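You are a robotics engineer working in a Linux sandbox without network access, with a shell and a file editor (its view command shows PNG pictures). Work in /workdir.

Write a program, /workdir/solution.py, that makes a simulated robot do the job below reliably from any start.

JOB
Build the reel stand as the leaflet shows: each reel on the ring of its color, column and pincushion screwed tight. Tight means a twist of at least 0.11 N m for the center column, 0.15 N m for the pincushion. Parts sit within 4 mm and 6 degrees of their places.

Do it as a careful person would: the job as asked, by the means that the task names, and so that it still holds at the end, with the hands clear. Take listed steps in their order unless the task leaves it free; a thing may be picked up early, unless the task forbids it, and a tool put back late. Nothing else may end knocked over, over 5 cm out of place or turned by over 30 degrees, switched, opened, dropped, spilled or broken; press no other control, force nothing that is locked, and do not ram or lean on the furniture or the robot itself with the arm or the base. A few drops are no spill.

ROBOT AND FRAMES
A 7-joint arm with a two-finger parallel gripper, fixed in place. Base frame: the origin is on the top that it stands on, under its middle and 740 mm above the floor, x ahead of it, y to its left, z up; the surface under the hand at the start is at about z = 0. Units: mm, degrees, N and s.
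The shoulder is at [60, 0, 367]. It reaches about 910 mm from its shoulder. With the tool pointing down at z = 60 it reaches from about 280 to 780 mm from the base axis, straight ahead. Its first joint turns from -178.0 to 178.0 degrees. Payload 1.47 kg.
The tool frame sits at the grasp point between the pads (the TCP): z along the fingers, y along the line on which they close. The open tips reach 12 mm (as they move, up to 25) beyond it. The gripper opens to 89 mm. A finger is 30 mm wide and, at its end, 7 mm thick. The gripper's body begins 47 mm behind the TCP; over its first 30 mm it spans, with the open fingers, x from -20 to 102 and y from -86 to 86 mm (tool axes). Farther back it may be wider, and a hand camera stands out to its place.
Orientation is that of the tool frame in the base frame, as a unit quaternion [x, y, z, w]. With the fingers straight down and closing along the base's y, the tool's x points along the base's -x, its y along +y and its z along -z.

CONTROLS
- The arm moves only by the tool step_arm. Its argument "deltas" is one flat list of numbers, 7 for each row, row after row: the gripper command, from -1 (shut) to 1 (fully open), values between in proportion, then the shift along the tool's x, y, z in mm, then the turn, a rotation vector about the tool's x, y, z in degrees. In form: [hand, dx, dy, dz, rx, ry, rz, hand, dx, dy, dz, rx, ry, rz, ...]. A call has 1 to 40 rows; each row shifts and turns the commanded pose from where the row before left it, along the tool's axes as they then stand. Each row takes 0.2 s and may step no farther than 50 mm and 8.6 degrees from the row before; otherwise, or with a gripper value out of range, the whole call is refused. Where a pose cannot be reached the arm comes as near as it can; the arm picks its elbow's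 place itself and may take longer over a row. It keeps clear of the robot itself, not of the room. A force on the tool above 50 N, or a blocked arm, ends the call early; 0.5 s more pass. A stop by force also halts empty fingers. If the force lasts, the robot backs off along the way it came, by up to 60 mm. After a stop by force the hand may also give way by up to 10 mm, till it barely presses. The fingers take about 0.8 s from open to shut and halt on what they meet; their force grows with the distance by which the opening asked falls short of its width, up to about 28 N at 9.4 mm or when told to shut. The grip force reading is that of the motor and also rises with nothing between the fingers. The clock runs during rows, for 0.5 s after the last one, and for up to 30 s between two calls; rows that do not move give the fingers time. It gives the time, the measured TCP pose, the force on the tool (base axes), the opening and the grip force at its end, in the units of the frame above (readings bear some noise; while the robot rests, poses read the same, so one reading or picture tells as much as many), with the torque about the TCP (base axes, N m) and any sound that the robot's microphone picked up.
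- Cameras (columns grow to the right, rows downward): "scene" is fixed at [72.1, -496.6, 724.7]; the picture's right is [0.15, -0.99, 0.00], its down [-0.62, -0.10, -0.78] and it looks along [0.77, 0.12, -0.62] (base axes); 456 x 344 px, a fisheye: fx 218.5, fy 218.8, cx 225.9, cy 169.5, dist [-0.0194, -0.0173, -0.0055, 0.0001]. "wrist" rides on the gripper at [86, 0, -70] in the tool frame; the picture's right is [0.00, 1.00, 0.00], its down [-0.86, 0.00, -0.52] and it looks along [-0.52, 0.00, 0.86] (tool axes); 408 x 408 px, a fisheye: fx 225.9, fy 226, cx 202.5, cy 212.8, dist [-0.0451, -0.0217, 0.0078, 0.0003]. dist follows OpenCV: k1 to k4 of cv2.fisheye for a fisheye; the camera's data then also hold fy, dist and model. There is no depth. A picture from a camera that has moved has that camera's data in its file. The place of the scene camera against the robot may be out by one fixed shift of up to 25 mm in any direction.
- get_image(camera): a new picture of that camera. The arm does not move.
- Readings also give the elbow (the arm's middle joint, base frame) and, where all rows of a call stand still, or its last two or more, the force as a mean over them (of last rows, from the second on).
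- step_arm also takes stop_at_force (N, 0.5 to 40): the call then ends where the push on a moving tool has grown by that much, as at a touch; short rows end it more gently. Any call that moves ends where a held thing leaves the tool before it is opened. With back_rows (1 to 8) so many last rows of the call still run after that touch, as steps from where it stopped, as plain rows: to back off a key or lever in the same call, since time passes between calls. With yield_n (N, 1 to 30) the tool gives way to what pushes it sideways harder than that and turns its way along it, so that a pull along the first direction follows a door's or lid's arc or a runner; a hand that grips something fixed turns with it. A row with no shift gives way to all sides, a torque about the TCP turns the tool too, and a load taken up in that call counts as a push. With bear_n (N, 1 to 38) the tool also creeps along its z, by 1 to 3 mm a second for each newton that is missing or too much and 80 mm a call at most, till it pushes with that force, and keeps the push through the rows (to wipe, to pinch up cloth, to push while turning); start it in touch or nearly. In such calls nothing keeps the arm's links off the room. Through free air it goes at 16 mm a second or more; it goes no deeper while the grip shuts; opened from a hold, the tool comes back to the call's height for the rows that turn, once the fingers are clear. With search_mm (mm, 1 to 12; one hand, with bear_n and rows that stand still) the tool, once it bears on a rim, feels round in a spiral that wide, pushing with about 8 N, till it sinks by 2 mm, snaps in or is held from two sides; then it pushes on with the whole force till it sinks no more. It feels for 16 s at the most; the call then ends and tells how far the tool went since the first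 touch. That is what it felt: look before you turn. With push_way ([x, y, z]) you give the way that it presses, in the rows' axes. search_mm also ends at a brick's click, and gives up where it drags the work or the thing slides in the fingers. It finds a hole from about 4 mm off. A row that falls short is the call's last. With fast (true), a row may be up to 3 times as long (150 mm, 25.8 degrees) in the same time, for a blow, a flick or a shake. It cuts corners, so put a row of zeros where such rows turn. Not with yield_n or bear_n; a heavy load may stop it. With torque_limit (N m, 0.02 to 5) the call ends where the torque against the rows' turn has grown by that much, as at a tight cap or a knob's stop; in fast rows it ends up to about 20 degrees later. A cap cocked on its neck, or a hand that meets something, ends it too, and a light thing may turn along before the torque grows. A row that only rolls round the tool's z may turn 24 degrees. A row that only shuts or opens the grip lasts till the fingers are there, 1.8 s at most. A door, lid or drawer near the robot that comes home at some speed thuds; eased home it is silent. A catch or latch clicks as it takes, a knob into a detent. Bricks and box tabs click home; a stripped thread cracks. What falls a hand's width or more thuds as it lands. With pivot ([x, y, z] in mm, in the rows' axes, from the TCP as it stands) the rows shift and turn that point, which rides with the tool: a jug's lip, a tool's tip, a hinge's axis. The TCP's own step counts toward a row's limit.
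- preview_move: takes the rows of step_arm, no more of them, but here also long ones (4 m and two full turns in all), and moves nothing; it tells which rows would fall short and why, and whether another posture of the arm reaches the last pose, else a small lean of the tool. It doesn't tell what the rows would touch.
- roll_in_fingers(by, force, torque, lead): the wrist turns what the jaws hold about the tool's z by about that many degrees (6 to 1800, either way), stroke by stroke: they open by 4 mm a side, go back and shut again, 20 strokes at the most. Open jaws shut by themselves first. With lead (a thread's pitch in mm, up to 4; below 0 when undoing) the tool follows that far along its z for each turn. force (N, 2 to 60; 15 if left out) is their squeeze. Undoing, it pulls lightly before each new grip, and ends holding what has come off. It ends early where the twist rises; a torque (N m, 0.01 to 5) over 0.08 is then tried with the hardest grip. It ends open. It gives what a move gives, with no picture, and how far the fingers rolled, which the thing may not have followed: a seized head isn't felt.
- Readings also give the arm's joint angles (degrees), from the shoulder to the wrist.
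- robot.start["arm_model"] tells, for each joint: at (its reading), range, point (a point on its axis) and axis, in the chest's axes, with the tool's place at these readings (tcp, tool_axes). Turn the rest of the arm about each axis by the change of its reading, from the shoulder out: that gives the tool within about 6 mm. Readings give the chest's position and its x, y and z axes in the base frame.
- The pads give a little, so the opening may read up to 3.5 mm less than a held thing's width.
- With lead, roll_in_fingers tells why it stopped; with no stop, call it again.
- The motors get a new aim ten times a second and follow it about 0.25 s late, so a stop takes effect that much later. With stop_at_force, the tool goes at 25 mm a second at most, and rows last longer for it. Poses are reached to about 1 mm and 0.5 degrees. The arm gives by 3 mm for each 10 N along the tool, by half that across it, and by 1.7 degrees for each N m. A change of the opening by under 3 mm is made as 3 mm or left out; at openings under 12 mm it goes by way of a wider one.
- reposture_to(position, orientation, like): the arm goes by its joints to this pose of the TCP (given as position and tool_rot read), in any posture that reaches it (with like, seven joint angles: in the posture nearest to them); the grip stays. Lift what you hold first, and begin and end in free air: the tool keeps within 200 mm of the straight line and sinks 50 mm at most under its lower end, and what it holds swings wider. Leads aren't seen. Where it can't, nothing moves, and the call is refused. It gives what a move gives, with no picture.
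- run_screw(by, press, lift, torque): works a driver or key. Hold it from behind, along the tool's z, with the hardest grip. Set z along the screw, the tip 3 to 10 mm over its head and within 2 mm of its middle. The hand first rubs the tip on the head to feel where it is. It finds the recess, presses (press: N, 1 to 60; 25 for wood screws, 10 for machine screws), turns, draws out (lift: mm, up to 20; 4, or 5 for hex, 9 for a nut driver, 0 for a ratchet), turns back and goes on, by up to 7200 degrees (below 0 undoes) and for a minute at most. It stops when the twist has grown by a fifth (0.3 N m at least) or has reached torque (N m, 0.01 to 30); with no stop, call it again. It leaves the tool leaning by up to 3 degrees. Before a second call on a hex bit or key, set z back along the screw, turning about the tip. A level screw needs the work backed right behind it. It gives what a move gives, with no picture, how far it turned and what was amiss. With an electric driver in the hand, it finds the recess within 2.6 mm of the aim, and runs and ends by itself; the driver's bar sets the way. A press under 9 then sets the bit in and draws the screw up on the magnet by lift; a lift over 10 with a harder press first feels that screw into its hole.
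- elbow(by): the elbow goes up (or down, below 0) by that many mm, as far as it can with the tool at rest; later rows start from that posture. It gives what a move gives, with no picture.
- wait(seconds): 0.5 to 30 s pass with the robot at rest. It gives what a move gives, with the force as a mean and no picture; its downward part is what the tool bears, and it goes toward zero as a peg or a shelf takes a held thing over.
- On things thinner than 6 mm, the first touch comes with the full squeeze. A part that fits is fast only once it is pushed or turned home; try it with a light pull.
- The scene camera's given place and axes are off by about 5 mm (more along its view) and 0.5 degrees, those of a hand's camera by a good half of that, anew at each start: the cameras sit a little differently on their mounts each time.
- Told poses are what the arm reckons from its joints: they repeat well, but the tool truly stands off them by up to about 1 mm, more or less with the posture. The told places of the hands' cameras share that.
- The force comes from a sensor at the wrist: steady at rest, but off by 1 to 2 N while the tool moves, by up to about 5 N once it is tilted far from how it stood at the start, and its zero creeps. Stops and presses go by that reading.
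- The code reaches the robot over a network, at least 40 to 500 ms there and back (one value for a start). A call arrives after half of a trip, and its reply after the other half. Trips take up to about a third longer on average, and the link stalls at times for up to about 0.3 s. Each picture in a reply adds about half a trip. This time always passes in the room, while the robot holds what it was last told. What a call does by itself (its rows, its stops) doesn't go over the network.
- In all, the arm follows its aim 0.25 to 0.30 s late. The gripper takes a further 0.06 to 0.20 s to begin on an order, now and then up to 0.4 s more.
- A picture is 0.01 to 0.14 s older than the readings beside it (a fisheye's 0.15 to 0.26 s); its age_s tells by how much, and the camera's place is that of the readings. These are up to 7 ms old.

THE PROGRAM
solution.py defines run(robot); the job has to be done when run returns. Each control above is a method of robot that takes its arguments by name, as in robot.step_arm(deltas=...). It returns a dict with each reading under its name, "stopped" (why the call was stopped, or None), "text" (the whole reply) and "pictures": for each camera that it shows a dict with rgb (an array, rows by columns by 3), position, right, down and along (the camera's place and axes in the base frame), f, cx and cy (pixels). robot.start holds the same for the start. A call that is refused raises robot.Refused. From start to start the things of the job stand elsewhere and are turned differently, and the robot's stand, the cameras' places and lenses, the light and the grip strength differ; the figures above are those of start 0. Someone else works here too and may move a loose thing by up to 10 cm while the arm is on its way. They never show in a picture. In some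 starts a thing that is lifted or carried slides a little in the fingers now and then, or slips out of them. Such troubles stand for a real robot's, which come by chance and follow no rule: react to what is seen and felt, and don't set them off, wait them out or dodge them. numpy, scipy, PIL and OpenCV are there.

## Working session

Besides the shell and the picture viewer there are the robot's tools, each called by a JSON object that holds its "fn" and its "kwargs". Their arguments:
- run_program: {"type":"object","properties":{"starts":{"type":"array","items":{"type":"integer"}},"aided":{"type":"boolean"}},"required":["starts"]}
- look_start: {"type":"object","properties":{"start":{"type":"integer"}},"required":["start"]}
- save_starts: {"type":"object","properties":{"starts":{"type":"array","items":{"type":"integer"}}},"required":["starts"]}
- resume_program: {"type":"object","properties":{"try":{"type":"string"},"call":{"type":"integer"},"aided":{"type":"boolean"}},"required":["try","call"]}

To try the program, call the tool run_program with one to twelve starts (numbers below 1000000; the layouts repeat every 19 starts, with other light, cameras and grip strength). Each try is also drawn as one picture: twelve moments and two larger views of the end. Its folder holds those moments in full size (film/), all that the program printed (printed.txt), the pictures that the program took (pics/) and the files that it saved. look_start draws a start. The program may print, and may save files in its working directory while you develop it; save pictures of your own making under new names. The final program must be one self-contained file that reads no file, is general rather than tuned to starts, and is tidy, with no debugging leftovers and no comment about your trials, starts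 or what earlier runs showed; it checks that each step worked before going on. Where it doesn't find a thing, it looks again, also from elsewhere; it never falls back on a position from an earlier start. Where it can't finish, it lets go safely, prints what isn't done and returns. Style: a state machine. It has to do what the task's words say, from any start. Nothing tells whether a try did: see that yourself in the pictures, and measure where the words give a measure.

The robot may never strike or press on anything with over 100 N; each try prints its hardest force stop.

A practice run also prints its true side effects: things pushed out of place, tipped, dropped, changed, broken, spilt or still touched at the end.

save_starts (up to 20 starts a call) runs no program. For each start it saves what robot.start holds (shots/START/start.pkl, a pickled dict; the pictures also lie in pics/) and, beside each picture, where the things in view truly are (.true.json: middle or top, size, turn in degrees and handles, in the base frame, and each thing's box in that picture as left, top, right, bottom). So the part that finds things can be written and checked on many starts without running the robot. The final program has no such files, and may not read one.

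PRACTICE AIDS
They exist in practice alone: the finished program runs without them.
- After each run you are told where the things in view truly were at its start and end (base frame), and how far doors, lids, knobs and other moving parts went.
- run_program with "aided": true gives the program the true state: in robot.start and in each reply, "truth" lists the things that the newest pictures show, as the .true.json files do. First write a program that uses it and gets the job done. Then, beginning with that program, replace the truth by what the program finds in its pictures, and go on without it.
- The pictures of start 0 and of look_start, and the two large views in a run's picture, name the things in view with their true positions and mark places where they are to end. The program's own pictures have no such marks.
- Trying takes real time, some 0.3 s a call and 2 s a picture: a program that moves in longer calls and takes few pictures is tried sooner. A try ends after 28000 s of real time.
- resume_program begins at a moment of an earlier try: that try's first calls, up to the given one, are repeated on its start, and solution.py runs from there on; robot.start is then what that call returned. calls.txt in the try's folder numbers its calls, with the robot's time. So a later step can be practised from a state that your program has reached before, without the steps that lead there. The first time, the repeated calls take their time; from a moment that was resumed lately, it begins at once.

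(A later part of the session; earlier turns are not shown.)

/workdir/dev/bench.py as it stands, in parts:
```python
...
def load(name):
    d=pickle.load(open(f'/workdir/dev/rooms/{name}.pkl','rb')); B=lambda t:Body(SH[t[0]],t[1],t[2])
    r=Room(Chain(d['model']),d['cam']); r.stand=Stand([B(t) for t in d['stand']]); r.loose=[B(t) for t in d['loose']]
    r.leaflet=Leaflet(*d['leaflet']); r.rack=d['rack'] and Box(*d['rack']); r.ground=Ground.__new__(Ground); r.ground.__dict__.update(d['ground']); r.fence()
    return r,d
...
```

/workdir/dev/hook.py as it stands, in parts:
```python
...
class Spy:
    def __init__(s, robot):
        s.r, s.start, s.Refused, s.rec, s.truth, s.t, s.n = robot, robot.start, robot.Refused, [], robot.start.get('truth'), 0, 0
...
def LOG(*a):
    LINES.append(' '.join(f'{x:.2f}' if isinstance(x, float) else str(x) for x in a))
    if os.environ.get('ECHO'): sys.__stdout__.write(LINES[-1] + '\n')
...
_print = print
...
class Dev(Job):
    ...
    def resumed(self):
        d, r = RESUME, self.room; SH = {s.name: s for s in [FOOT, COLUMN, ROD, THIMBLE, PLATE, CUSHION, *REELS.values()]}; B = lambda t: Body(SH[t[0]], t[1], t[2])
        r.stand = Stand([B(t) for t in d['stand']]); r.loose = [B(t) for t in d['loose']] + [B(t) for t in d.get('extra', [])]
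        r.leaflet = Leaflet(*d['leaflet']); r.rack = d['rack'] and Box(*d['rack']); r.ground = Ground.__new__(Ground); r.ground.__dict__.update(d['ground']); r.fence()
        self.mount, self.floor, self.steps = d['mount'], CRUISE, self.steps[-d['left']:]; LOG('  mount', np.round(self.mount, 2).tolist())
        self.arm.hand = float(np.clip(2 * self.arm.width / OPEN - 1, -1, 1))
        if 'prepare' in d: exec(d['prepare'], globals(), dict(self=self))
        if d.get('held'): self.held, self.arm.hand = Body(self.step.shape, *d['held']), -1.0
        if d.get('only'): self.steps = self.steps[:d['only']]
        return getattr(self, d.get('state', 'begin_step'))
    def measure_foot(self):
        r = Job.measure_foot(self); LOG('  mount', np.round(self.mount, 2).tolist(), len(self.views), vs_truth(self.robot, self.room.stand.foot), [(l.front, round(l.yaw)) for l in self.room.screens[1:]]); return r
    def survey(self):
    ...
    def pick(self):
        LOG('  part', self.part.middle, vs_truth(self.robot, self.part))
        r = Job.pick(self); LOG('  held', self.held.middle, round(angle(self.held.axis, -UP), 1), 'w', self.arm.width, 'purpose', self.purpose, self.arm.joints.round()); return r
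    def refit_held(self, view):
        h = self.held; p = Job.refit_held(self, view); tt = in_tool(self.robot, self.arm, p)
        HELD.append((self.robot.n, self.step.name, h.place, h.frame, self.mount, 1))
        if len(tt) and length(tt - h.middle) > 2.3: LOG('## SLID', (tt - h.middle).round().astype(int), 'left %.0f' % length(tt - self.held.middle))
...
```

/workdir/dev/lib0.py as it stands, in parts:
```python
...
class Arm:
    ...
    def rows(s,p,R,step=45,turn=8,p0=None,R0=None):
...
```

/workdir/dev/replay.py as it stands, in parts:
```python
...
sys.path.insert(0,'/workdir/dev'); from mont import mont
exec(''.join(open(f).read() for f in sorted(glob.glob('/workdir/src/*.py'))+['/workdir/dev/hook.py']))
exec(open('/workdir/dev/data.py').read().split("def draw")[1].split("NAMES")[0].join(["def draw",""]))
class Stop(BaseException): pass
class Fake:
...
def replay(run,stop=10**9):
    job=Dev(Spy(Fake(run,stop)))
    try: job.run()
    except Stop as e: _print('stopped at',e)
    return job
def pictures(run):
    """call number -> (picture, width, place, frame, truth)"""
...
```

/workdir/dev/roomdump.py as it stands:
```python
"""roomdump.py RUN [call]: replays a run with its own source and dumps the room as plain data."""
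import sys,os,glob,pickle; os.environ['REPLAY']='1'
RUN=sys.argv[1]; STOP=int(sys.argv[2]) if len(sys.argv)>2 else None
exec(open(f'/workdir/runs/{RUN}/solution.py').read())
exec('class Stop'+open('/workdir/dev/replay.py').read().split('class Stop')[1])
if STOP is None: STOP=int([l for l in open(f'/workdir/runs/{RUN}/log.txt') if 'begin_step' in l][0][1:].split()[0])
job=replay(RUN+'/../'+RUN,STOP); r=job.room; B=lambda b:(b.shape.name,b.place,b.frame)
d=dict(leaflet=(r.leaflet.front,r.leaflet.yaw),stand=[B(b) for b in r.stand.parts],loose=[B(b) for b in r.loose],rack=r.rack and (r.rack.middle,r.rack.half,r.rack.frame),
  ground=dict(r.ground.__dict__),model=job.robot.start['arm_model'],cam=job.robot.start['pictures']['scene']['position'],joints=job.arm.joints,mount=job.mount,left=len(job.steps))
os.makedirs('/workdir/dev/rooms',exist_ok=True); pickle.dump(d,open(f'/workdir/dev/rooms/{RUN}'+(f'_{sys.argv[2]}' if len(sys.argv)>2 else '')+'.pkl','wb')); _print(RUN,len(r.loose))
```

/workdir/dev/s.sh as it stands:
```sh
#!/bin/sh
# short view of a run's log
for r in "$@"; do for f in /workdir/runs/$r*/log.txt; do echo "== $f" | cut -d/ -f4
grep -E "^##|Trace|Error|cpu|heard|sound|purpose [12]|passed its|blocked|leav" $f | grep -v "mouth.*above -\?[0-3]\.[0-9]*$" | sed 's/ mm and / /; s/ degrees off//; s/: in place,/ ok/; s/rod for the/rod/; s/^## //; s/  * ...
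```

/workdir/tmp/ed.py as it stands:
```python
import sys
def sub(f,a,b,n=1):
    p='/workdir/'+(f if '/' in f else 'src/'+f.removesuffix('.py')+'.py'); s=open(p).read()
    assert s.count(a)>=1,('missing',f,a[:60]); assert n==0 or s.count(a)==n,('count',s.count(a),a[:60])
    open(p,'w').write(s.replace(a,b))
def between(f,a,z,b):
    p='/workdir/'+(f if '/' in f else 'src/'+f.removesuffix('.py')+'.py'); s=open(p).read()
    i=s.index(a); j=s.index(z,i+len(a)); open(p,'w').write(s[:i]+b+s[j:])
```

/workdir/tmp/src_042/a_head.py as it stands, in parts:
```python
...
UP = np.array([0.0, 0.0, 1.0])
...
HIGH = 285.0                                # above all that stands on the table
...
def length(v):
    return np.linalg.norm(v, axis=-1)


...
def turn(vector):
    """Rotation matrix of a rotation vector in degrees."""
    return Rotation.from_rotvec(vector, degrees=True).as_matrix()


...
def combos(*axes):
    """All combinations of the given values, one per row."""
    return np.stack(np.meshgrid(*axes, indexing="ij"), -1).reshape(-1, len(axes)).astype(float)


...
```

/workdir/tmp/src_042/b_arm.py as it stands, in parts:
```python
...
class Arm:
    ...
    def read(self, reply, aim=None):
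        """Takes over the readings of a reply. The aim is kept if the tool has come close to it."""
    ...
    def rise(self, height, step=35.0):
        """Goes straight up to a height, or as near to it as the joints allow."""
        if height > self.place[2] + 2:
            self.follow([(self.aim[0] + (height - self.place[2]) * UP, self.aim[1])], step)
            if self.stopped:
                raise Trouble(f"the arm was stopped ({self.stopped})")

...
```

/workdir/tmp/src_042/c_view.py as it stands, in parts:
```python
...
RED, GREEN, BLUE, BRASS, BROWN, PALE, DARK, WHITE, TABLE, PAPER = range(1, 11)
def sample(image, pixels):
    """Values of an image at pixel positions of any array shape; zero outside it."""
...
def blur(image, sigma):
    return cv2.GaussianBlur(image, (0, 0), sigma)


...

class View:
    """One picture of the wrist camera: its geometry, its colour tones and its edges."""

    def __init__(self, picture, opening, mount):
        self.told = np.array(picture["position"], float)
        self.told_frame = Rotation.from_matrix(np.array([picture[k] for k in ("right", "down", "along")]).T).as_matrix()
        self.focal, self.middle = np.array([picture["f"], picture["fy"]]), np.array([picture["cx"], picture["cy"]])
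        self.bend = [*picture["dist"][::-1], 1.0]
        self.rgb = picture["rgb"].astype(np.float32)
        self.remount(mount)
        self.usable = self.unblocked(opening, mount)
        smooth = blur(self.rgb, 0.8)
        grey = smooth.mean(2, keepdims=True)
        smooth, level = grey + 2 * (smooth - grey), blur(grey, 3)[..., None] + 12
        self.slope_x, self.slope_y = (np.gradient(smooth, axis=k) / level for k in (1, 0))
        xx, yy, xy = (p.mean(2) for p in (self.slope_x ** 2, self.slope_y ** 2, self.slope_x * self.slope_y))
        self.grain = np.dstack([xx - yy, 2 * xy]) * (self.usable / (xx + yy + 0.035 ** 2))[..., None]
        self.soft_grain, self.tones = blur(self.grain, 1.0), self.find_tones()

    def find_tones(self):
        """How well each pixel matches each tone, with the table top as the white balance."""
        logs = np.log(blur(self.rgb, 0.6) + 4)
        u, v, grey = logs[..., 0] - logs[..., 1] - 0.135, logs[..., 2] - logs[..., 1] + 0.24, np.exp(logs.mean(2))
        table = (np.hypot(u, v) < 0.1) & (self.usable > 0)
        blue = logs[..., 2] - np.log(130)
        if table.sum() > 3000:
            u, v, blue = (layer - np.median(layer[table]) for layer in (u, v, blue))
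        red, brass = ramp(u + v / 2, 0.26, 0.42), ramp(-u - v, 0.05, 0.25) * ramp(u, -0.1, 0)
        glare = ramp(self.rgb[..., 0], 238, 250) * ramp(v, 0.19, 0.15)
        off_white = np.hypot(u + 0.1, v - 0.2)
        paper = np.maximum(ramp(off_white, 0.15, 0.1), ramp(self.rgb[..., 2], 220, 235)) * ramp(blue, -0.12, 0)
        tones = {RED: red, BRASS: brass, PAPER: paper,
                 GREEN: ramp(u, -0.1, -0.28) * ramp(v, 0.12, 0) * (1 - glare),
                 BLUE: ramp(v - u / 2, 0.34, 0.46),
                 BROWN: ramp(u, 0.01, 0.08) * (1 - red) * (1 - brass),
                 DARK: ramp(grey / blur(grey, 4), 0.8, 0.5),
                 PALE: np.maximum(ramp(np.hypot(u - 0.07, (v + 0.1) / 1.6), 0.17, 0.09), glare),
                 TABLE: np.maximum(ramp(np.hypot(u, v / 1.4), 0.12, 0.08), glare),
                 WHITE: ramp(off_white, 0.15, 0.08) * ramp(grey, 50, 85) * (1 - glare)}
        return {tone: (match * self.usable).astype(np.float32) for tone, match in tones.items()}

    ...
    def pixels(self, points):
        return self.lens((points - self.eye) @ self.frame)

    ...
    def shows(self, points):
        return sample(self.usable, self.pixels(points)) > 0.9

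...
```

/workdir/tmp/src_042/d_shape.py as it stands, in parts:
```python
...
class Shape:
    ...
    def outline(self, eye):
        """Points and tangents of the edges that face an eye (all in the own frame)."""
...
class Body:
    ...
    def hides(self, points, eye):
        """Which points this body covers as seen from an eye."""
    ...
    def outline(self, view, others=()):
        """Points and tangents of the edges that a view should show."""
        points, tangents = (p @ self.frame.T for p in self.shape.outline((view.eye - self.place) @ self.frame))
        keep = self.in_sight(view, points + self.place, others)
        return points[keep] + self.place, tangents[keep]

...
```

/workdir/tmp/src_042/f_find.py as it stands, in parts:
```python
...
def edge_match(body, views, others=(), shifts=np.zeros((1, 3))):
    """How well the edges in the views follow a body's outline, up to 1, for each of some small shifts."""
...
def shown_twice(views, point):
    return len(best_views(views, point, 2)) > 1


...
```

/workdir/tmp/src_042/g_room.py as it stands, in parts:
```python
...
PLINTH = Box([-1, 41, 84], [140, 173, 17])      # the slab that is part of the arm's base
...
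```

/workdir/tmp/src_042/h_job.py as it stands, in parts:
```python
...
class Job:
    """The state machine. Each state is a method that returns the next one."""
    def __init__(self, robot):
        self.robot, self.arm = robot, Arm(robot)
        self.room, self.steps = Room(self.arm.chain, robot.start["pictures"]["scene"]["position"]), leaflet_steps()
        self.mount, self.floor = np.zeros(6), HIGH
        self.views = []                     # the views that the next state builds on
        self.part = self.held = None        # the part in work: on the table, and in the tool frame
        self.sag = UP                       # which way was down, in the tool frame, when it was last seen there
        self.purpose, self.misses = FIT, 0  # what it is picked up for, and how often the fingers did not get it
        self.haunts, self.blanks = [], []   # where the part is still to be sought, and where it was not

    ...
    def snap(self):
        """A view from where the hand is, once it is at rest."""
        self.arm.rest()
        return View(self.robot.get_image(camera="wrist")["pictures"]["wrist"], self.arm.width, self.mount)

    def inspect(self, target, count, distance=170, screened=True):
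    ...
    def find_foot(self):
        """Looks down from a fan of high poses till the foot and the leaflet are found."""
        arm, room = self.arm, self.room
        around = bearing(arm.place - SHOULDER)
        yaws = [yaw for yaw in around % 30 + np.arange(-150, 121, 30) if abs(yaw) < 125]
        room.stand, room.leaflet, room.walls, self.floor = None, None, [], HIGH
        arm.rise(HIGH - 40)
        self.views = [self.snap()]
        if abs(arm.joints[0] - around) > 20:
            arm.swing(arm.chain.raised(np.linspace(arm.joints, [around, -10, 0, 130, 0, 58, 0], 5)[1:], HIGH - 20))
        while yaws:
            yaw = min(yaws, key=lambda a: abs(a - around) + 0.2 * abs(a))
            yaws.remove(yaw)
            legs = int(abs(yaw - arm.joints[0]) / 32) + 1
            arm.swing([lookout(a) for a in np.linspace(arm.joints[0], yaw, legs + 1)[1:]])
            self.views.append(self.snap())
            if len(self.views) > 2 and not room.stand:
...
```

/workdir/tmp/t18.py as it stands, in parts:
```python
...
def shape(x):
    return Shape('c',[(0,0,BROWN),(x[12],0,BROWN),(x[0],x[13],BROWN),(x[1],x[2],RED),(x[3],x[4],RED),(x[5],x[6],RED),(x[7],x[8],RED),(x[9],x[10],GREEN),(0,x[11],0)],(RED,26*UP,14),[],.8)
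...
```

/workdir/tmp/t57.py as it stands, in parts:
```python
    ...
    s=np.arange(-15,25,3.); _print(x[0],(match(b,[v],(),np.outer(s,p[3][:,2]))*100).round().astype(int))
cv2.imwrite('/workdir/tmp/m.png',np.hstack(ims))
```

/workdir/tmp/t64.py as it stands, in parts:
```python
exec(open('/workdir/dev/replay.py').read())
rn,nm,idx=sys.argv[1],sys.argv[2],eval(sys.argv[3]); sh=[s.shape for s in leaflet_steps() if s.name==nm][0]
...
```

```bash
cd /workdir && dev/s.sh 042 | sed 's/P \([12]\) \[[^]]*\]/P\1/g'
```

```text
042_start100
P2;P1;centre column ok, 0.25 N m;rod green reel ok 0.3 4.7;rod red reel ok;rod blue reel ok;P2;BADFIT [ 2 -1 -2];green reel ok;red reel ok;blue reel ok;P1;thimble ok 3.0 0.1;top plate ok;P1;pincushion ok, 0.30 N m;The reel stand is built.;cpu 123;
042_start87
P2;P1;centre column ok, 0.37 N m;rod green reel ok 0.0 3.4;rod red reel ok 0.0 5.7;GAUGE [ 0. -0. -0.8];BADFIT [ 2 1 -1];SLID [ 2 0 -2] left 3;rod blue reel ok 0.1 3.1;P2;P1;green reel: no clear way for the arm;green reel ok;red reel ok;BADFIT [ 2 0 -1];blue reel ok;Traceback (most recent call last):;AttributeError: 'NoneType' object has no attribute 'middle';thimble: 'NoneType' object has no attribute 'middle';thimble ok;P1;top plate ok;P1;pincushion ok, 0.34 N m;The reel stand is built.;cpu 151;
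042_start88
10 centre column: the leaflet is not to be seen;Not done: centre column, rod green reel, rod for the red reel, rod for the blue reel, gree;cpu 73;
042_start90
P2;centre column: the arm was stopped (the held thing left the tool; the commanded pose is no;P1;centre column ok, 0.38 N m;rod green reel ok;rod red reel ok;rod blue reel ok;green reel ok;red reel ok;P1;SLID [ 0 0 -2] left 1;blue reel ok;thimble: it has moved;P1;3 thimble: the stand has moved;thimble ok;P1;SLID [-1 0 3] left 1;top plate ok;P1;pincushion ok, 0.50 N m;The reel stand is built.;cpu 161;
042_start91
P2;centre column: the arm finds no way there;SLID [ 0 1 -2] left 3;SLID [ 2 0 -3] left 4;P2;P1;centre column ok, 0.28 N m;rod green reel ok;SLID [ 0 0 25] left 25;SLID [ 0 1 24] left 24;SLID [ 0 0 25] left 26;GAUGE [-0.2 0. 26.1];rod red reel ok;rod blue reel ok;P2;P1;BADFIT [ 1 -1 -3];SLID [ 2 0 -2] left 3;green reel ok;red reel: it has moved;red reel ok;blue reel ok;thimble ok;P1;top plate ok;P1;pincushion ok, 0.48 N m;The reel stand is built.;cpu 138;
042_start93
P2;P1;SLID [-2 0 -2] left 2;centre column ok, 0.36 N m;rod green reel ok 0.2 4.5;rod red reel ok;rod blue reel ok;green reel ok;red reel ok;blue reel ok;thimble ok;top plate ok;P1;pincushion ok, 0.29 N m;The reel stand is built.;cpu 109;
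042_start94
P2;P1;centre column ok, 0.35 N m;rod green reel ok;rod red reel ok 0.2 3.2;rod blue reel ok;green reel ok;red reel ok;blue reel ok;thimble: it has moved;thimble ok;top plate ok;pincushion ok, 0.44 N m;The reel stand is built.;cpu 102;
042_start95
P1;centre column ok, 0.36 N m;rod green reel ok;rod red reel ok 0.1 3.2;rod blue reel ok;green reel ok;red reel ok;blue reel ok;thimble ok;P1;top plate ok;pincushion ok, 0.29 N m;The reel stand is built.;cpu 96;
042_start96
P2;P1;heard: thud;centre column: the arm was stopped (the held thing left the tool; the commanded pose is no;centre column ok, 0.37 N m;rod green reel ok;rod red reel ok;rod blue reel ok;SLID [ 2 -1 -1] left 3;green reel ok;red reel ok;blue reel ok;thimble ok;top plate ok;pincushion ok, 0.47 N m;The reel stand is built.;cpu 105;
042_start97
P2;P1;centre column ok, 0.29 N m;rod green reel ok;rod red reel ok 0.2 4.4;rod blue reel ok;green reel ok;red reel ok;P1;blue reel ok;P1;P1;BADFIT [2 1 0];SLID [2 0 1] left 3;SLID [2 0 2] left 3;thimble ok;top plate ok;P1;pincushion ok, 0.29 N m;The reel stand is built.;cpu 127;
```

```bash
cd /workdir && head -12 runs/042_start88/log.txt | cut -c1-200; cat > tmp/t65.py <<'EOF'
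exec(open('/workdir/dev/replay.py').read())
rn=sys.argv[1]
_fl=find_leaflet; K=[]
def find_leaflet(views,c):
    l=_fl(views,c); K.append((views,c,l)); _print(len(views),l.middle,round(l.yaw),edge_match(l,views),shown_twice(views,l.front)); return l
job=replay(rn,int(sys.argv[2]))
views,c,l=K[-1]; ims=[]
for v in views:
    im=np.ascontiguousarray(v.rgb[:,:,::-1].astype(np.uint8))
    for q in v.pixels(l.outline(v)[0]): cv2.circle(im,tuple(q.astype(int)),1,(0,0,255),-1)
    ims.append(np.vstack([im,np.dstack([v.tones[PAPER]*255,v.tones[PAPER]*255,v.tones[TABLE]*255]).astype(np.uint8)]))
cv2.imwrite('/workdir/tmp/m.png',cv2.resize(np.hstack(ims),None,fx=.7,fy=.7,interpolation=cv2.INTER_AREA))
EOF
OMP_NUM_THREADS=1 python3 tmp/t65.py 042_start88 32
```

```text
[0 0s] find_foot centre column
   find foot [(0.91, [280, -275, 13], 0), (0.28, [477, -161, 13], 0)]
   REFUSED reposture_to it found no way there; nothing moved
   REFUSED reposture_to it found no way there; nothing moved
   REFUSED reposture_to it found no way there; nothing moved
## centre column: the leaflet is not to be seen
[38 49s] recover centre column
[38 49s] find_foot centre column
   REFUSED reposture_to it found no way there; nothing moved
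   find foot []
   find foot []
   find foot [(0.34, [456, -155, 13], 0)]
4 [-517.3 -640.5  129.9] 149 [0.] False
5 [-451.1 -545.4  129.9] 180 [0.4] True
6 [-451.9 -540.4  129.9] 180 [0.4] True
7 [-451.9 -540.4  129.9] 180 [0.4] True
8 [-451.9 -540.4  129.9] 180 [0.4] True
stopped at 32 reposture_to
```

View /workdir/tmp/m.png

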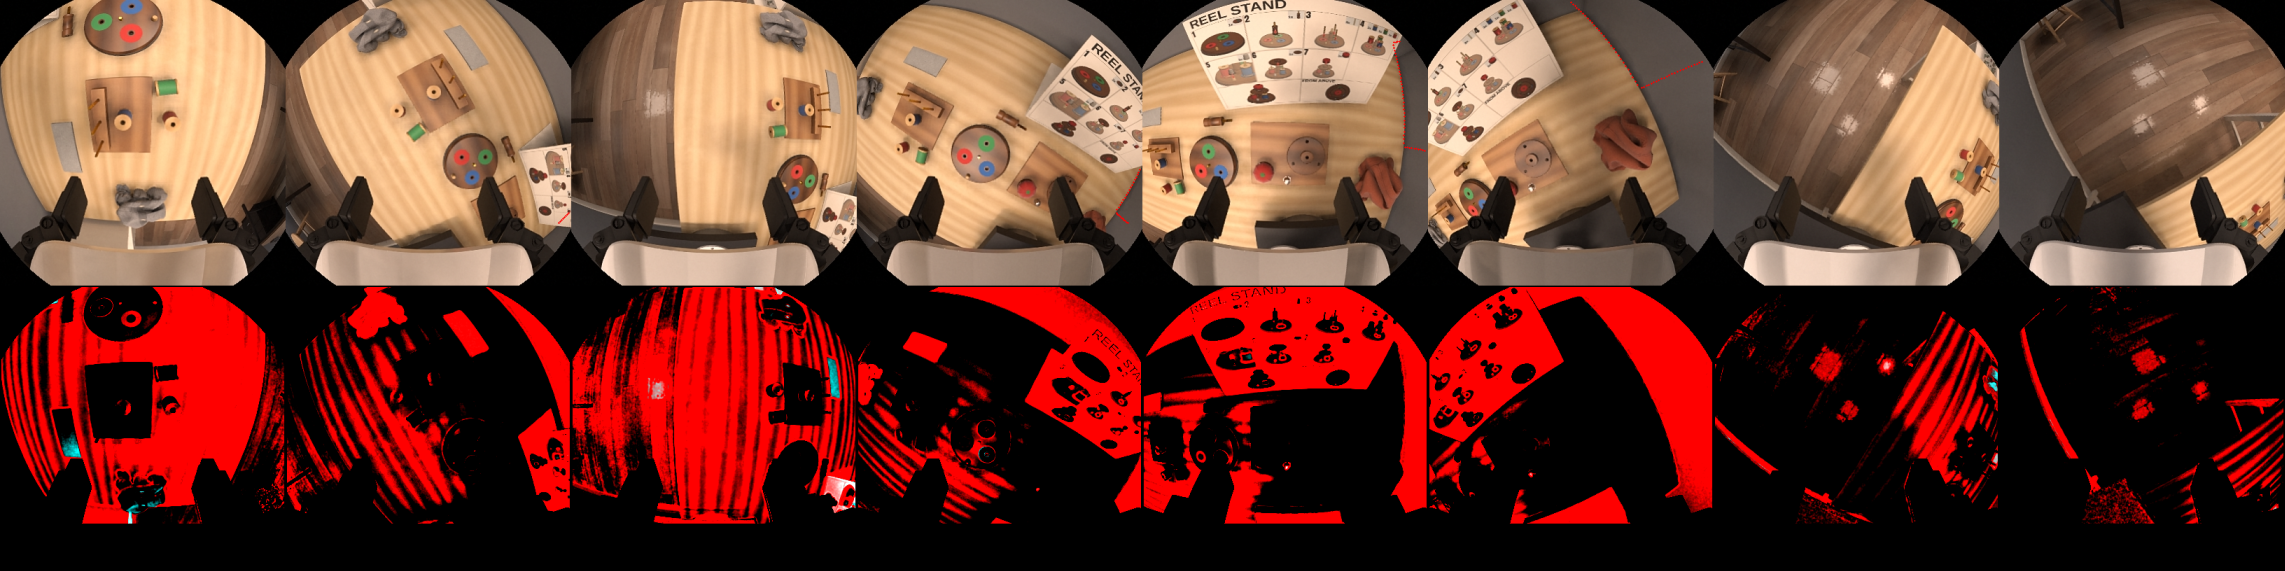

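```bash
cd /workdir && cat > tmp/t66.py <<'EOF'
exec(open('/workdir/dev/replay.py').read())
out={}
seen=set()
for f in sorted(glob.glob('/workdir/runs/0*/rec.pkl'))[::-1]:
    rn=f.split('/')[3]; st=rn.split('start')[1]
    if st in seen or rn[:3] in ('030','033','035','040','041'): continue
    try: P=pictures(rn+'/../'+rn)
    except Exception as e: continue
    foot=[t for p in P.values() for t in (p[4] or []) if t['name']=='stand foot']
    if not foot: continue
    seen.add(st)
    c=np.array(foot[0]['centre'])*[1,1,0]; yaw=foot[0].get('turn',foot[0].get('yaw'))
    keys=sorted(P); keys=keys[:14]+keys[14::7]
    out[rn]=dict(c=c,yaw=yaw,views=[(k,dict(P[k][0],rgb=cv2.imencode('.png',P[k][0]['rgb'])[1]),P[k][1]) for k in keys])
pickle.dump(out,open('/workdir/tmp/wb.pkl','wb')); _print(len(out),foot[0])
EOF
OMP_NUM_THREADS=1 python3 tmp/t66.py; ls shots | wc -l
```

```text
59 {'name': 'stand foot', 'centre': [280.0, 280.0, 21.0], 'size': [172.0, 172.0, 41.0], 'yaw': -90.0, 'tilt': 0, 'foot_top_z': [0.0, 41.0]}
30
```

```bash
cd /workdir && cat > tmp/t67.py <<'EOF'
exec(open('/workdir/dev/replay.py').read())
D=pickle.load(open('/workdir/tmp/wb.pkl','rb')); rows=[]
def mode(u,v):
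    H=np.histogram2d(u,v,[np.arange(-.5,.71,.02),np.arange(-.9,.51,.02)])[0]; H=blur(H,1.5); i,j=np.unravel_index(H.argmax(),H.shape); return -.49+.02*i,-.89+.02*j
for rn,d in D.items():
    pts=d['c']+combos(np.arange(-130,131,6),np.arange(-480,481,6),[0])@turn(d['yaw']*UP).T; L=[]
    pts=pts[(length(pts-d['c'])>100)]
    for k,p,w in d['views']:
        p=dict(p,rgb=cv2.imdecode(p['rgb'],1)); v=View(p,w,np.zeros(6)); q=pts[v.shows(pts)&~PLINTH.hides(pts,v.eye)]
        if len(q)<800: continue
        c=sample(v.rgb,v.pixels(q)); g=c.mean(1); c=np.log(c[(g>np.percentile(g,55))]+4)
        L.append((*mode(c[:,0]-c[:,1],c[:,2]-c[:,1]),np.median(np.exp(c[:,2])),sample(v.tones[TABLE],v.pixels(q)).mean()))
    L=np.array(L); rows.append((rn,L))
pickle.dump(rows,open('/workdir/tmp/wb2.pkl','wb'))
for rn,L in sorted(rows,key=lambda r:np.median(r[1][:,0]-r[1][:,1])):
    m=np.median(L,0); lo,hi=np.percentile(L,[5,95],axis=0)
    _print(rn[9:],'u %.2f (%.2f %.2f) v %.2f (%.2f %.2f) b %.0f T %.2f %.2f'%(m[0],lo[0],hi[0],m[1],lo[1],hi[1],m[2],m[3],lo[3]))
EOF
OMP_NUM_THREADS=1 python3 tmp/t67.py | sed 's/0\././g' | awk 'NR<=7 || NR>=48 || NR%5==0'
```

```text
62 u .11 (.03 .13) v -.15 (-.19 -.01) b 153 T .82 .55
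6 u .11 (.03 .13) v -.15 (-.19 -.01) b 168 T .79 .53
95 u .11 (.05 .13) v -.17 (-.19 -.09) b 180 T .76 .59
70 u .07 (.03 .07) v -.21 (-.23 -.13) b 151 T .80 .58
66 u .11 (.08 .11) v -.17 (-.19 -.12) b 133 T .86 .56
19 u .11 (.03 .11) v -.17 (-.19 -.03) b 163 T .76 .48
73 u .09 (.01 .11) v -.21 (-.23 -.04) b 163 T .79 .45
5 u .11 (.06 .12) v -.19 (-.22 -.09) b 162 T .85 .52
17 u .11 (.01 .12) v -.21 (-.22 -.03) b 132 T .80 .54
16 u .09 (.05 .09) v -.25 (-.27 -.17) b 118 T .82 .60
69 u .13 (.13 .13) v -.23 (-.25 -.23) b 142 T .86 .67
4 u .11 (.03 .11) v -.25 (-.25 -.07) b 149 T .76 .50
67 u .13 (.05 .15) v -.25 (-.27 -.09) b 151 T .81 .58
93 u .15 (.11 .15) v -.25 (-.25 -.15) b 112 T .82 .61
0 u .15 (.07 .15) v -.25 (-.27 -.14) b 178 T .82 .63
76 u .16 (.07 .17) v -.25 (-.25 -.07) b 131 T .73 .55
97 u .13 (.05 .15) v -.29 (-.31 -.11) b 120 T .80 .35
91 u .15 (.05 .17) v -.27 (-.29 -.07) b 97 T .76 .44
100 u .15 (.07 .15) v -.27 (-.27 -.09) b 139 T .77 .50
82 u .17 (.09 .17) v -.25 (-.27 -.11) b 115 T .82 .61
94 u .17 (.11 .17) v -.27 (-.29 -.27) b 160 T .86 .70
65 u .15 (.07 .17) v -.29 (-.31 -.13) b 135 T .82 .59
21 u .17 (.17 .19) v -.27 (-.27 -.25) b 136 T .78 .60
35 u .17 (.14 .17) v -.27 (-.29 -.23) b 128 T .79 .55
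84 u .17 (.08 .19) v -.29 (-.29 -.11) b 142 T .80 .54
74 u .17 (.07 .17) v -.33 (-.33 -.15) b 139 T .83 .67
88 u .25 (.11 .25) v -.32 (-.33 -.15) b 142 T .45 .13
```

```bash
cd /workdir && cat > tmp/t68.py <<'EOF'
exec(open('/workdir/dev/replay.py').read())
D=pickle.load(open('/workdir/tmp/wb.pkl','rb')); T=dict(pickle.load(open('/workdir/tmp/wb2.pkl','rb')))
def hist(v):
    logs=np.log(blur(v.rgb,1.5)+4); g=logs.mean(2); ok=(v.usable>0)&(v.rgb.max(2)<250); ok&=g>np.median(g[ok])
    return blur(np.histogram2d((logs[...,0]-logs[...,1])[ok],(logs[...,2]-logs[...,1])[ok],[np.arange(-.2,.51,.02),np.arange(-.6,.11,.02)])[0],1.5)
def mode(H,k):
    H=H*np.exp(-k*(np.arange(H.shape[1])*.02))
    i,j=np.unravel_index(H.argmax(),H.shape); return np.array([-.19+.02*i,-.59+.02*j])
E=[]
for rn,d in D.items():
    t=np.median(T[rn],0)[:2]; Hs=[hist(View(dict(p,rgb=cv2.imdecode(p['rgb'],1)),w,np.zeros(6))) for k,p,w in d['views'][:6]]
    E.append([[length(mode(sum(Hs[:n]),k)-t) for n in (1,3,4,6)] for k in (0,3,6,10)])
E=np.array(E); np.set_printoptions(precision=2); _print(E.max(0)); _print((E>.05).sum(0))
EOF
OMP_NUM_THREADS=1 python3 tmp/t68.py
```

```text
[[0.2  0.22 0.22 0.04]
 [0.2  0.04 0.04 0.04]
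 [0.05 0.04 0.04 0.04]
 [0.06 0.04 0.04 0.04]]
[[10  8  2  0]
 [ 6  0  0  0]
 [ 1  0  0  0]
 [ 2  0  0  0]]
```

```bash
cd /workdir/tmp && cat > e1.py <<'EOF'
from ed import *
sub('c_view','''class View:
''','''def hues(rgb):
    """Red and blue against green, as logarithms."""
    logs = np.log(rgb + 4)
    return logs[..., ::2] - logs[..., 1:2]


def table_hue(images):
    """The hue that the table top has in this light: the commonest yellowish one among the bright pixels."""
    pixels = np.vstack([blur(image[:len(image) * 2 // 3].astype(np.float32), 1.5).reshape(-1, 3) for image in images])
    bright = pixels[(pixels.sum(1) > np.median(pixels.sum(1))) & (pixels.max(1) < 250)]
    counts, reds, blues = np.histogram2d(*hues(bright).T, 40, [(-0.2, 0.6), (-0.7, 0.1)])
    i, j = np.unravel_index((blur(counts, 1.5) * np.exp(-7 * blues[1:])).argmax(), counts.shape)
    return np.array([reds[i:i + 2].mean(), blues[j:j + 2].mean()])


class View:
''')
sub('c_view','def __init__(self, picture, opening, mount):','def __init__(self, picture, opening, mount, hue):')
sub('c_view','self.find_tones()\n','self.find_tones(hue)\n')
between('c_view','    def find_tones(self):','''        if table.sum()''','''    def find_tones(self, hue):
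        """How well each pixel matches each tone, with the table top, of about this hue, as the white balance."""
        rgb = blur(self.rgb, 0.6)
        (u, v), grey = np.moveaxis(hues(rgb) - hue, 2, 0), np.cbrt((rgb + 4).prod(2))
        table, blue = (np.hypot(u, v) < 0.1) & (self.usable > 0), np.log((rgb[..., 2] + 4) / 130)
''')
sub('c_view','np.moveaxis(hues(rgb) - hue, 2, 0)','np.moveaxis(hues(rgb) - hue, 2, 0).astype(np.float32)')
sub('h_job','''        return View(self.robot.get_image(camera="wrist")["pictures"]["wrist"], self.arm.width, self.mount)
''','''        return View(self.robot.get_image(camera="wrist")["pictures"]["wrist"], self.arm.width, self.mount, self.hue)
''')
sub('h_job','''        self.mount, self.floor = np.zeros(6), HIGH
''','''        self.mount = np.zeros(6)            # the wrist camera's shift and turn on its mount
        self.hue = None                     # the hue of the table top in its pictures
        self.floor = HIGH                   # the height above which the hand travels
''')
sub('h_job','''        arm.rise(HIGH - 40)
        self.views = [self.snap()]
''','''        self.hue = table_hue([self.robot.start["pictures"]["wrist"]["rgb"], *(view.rgb for view in self.views)])
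        arm.rise(HIGH - 40)
        self.views = [self.snap()]
''')
sub('dev/hook.py',"""r = Job.pick(self); LOG('  held', self.held.middle,""","""r = Job.pick(self)
        if self.held: LOG('  held', self.held.middle,""")
sub('dev/hook.py',"""self.arm.joints.round()); return r
    def refit_held""","""self.arm.joints.round())
        else: LOG('## DRAG')
        return r
    def refit_held""")
sub('dev/hook.py',"""        self.mount, self.floor, self.steps =""","""        self.hue = d.get('hue', np.array([.135, -.24])); self.mount, self.floor, self.steps =""")
sub('dev/hook.py',"""LOG('  mount', np.round(self.mount, 2).tolist(), len(self.views),""","""LOG('  hue', self.hue.round(2).tolist()); LOG('  mount', np.round(self.mount, 2).tolist(), len(self.views),""")
sub('dev/roomdump.py',"mount=job.mount,","mount=job.mount,hue=getattr(job,'hue',np.array([.135,-.24])),")
sub('dev/replay.py',"class Stop(","View.__init__.__defaults__=(np.array([.135,-.24]),)\nclass Stop(")
EOF
python3 e1.py; cd ..; cat > tmp/t69.py <<'EOF'
exec(open('/workdir/dev/replay.py').read())
D=pickle.load(open('/workdir/tmp/wb.pkl','rb')); T=dict(pickle.load(open('/workdir/tmp/wb2.pkl','rb'))); np.set_printoptions(precision=2)
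E=[]
for rn,d in D.items():
    t=np.median(T[rn],0); ims=[cv2.imdecode(p['rgb'],1) for k,p,w in d['views']]; h=table_hue(ims[:1]); h2=table_hue(ims[:7])
    pts=d['c']+combos(np.arange(-130,131,6),np.arange(-480,481,6),[0])@turn(d['yaw']*UP).T; pts=pts[(length(pts-d['c'])>100)]; L=[]
    for (k,p,w),im in zip(d['views'],ims):
        v=View(dict(p,rgb=im),w,np.zeros(6),h); q=pts[v.shows(pts)&~PLINTH.hides(pts,v.eye)]
        if len(q)>=800: L.append(sample(v.tones[TABLE],v.pixels(q)).mean())
    dl=np.array(L)-T[rn][:,3]; E.append((length(h-t[:2]),length(h2-t[:2]),dl.mean(),dl.min()))
    if E[-1][0]>.04 or E[-1][1]>.04 or dl.min()<-.06 or dl.mean()>.03: _print(rn,h,t[:2],np.array(E[-1]),np.round(min(L),2))
_print(np.max(E,0),np.mean(E,0))
for f in glob.glob('/workdir/shots/*/start.pkl'): _print(table_hue([pickle.load(open(f,'rb'))['pictures']['wrist']['rgb']]),end='')
EOF
OMP_NUM_THREADS=1 python3 tmp/t69.py | sed 's/0\././g; s/  */ /g'; OMP_NUM_THREADS=1 python3 tmp/t65.py 042_start88 32
```

```text
042_start97 [ .15 -.33] [ .13 -.29] [ .04 .04 -. -.02] .24
042_start95 [ .13 -.21] [ .11 -.17] [ .04 .04 . -. ] .49
042_start88 [ .25 -.35] [ .25 -.32] [ .03 .03 .36 -.08] .52
036_start82 [ .17 -.29] [ .17 -.25] [ .04 .04 -.01 -.05] .56
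034_start76 [ .17 -.29] [ .16 -.25] [ .04 .02 -. -.01] .44
034_start75 [ .15 -.27] [ .13 -.23] [ .04 .04 -. -.01] .55
034_start74 [ .17 -.33] [ .17 -.33] [ . . -.02 -.27] .54
034_start73 [ .11 -.25] [ .09 -.21] [ .04 .03 -. -.01] .37
034_start72 [ .13 -.27] [ .13 -.25] [ .02 .04 -. -.01] .47
032_start71 [ .11 -.23] [ .11 -.19] [ .04 .04 -. -.02] .34
032_start68 [ .15 -.29] [ .13 -.27] [ .03 .04 -. -.03] .43
031_start64 [ .15 -.27] [ .15 -.25] [ .02 .04 -. -.01] .45
031_start62 [ .13 -.19] [ .11 -.15] [ .04 .04 -. -.04] .54
031_start61 [ .15 -.27] [ .13 -.23] [ .04 .04 -. -. ] .43
028_start16 [ .09 -.29] [ .09 -.25] [ .04 .02 -. -.01] .37
028_start0 [ .17 -.29] [ .15 -.25] [ .04 .04 -.01 -.03] .47
021_start7 [ .13 -.25] [ .11 -.21] [ .04 .02 -. -. ] .27
020_start8 [ .13 -.25] [ .11 -.21] [ .04 .02 -. -. ] .56
020_start6 [ .11 -.17] [ .11 -.15] [ .02 .04 . -. ] .46
[ .04 .04 .36 -. ] [ .02 .03 .01 -.01]
[ .11 -.25][ .13 -.27][ .17 -.29][ .13 -.25][ .11 -.21][ .11 -.21][ .13 -.23][ .19 -.29][ .11 -.21][ .15 -.25][ .13 -.27][ .11 -.25][ .13 -.25][ .11 -.17][ .15 -.27][ .11 -.19][ .15 -.27][ .17 -.25][ .13 -.25][ .19 -.29][ .17 -.27][ .17 -.29][ .15 -.25][ .13 -.23][ .13 -.25][ .13 -.25][ .09 -.29][ .11 -.25][ .19 -.31][ .15 -.29]4 [  23.3 -527.4  129.9] 274 [0.7] True
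stopped at 18 step_arm
```

```bash
cd /workdir; ls; wc -l src/*.py; cat build.sh; ls runs 2>/dev/null | tail -15
```

```text
build.sh
dev
pics
runs
shots
solution.py
src
start0
tmp
   102 src/a_head.py
   155 src/b_arm.py
   139 src/c_view.py
   194 src/d_shape.py
    73 src/e_parts.py
   164 src/f_find.py
   402 src/g_room.py
   632 src/h_job.py
  1861 total
#!/bin/sh
cd /workdir; cat src/*.py > solution.py; [ "$1" = final ] || cat dev/hook.py >> solution.py; python3 -c "compile(open('solution.py').read(),'s','exec')"
037_start81
038_start81
039_start81
040_start81
041_start79
042_start100
042_start87
042_start88
042_start90
042_start91
042_start93
042_start94
042_start95
042_start96
042_start97
```

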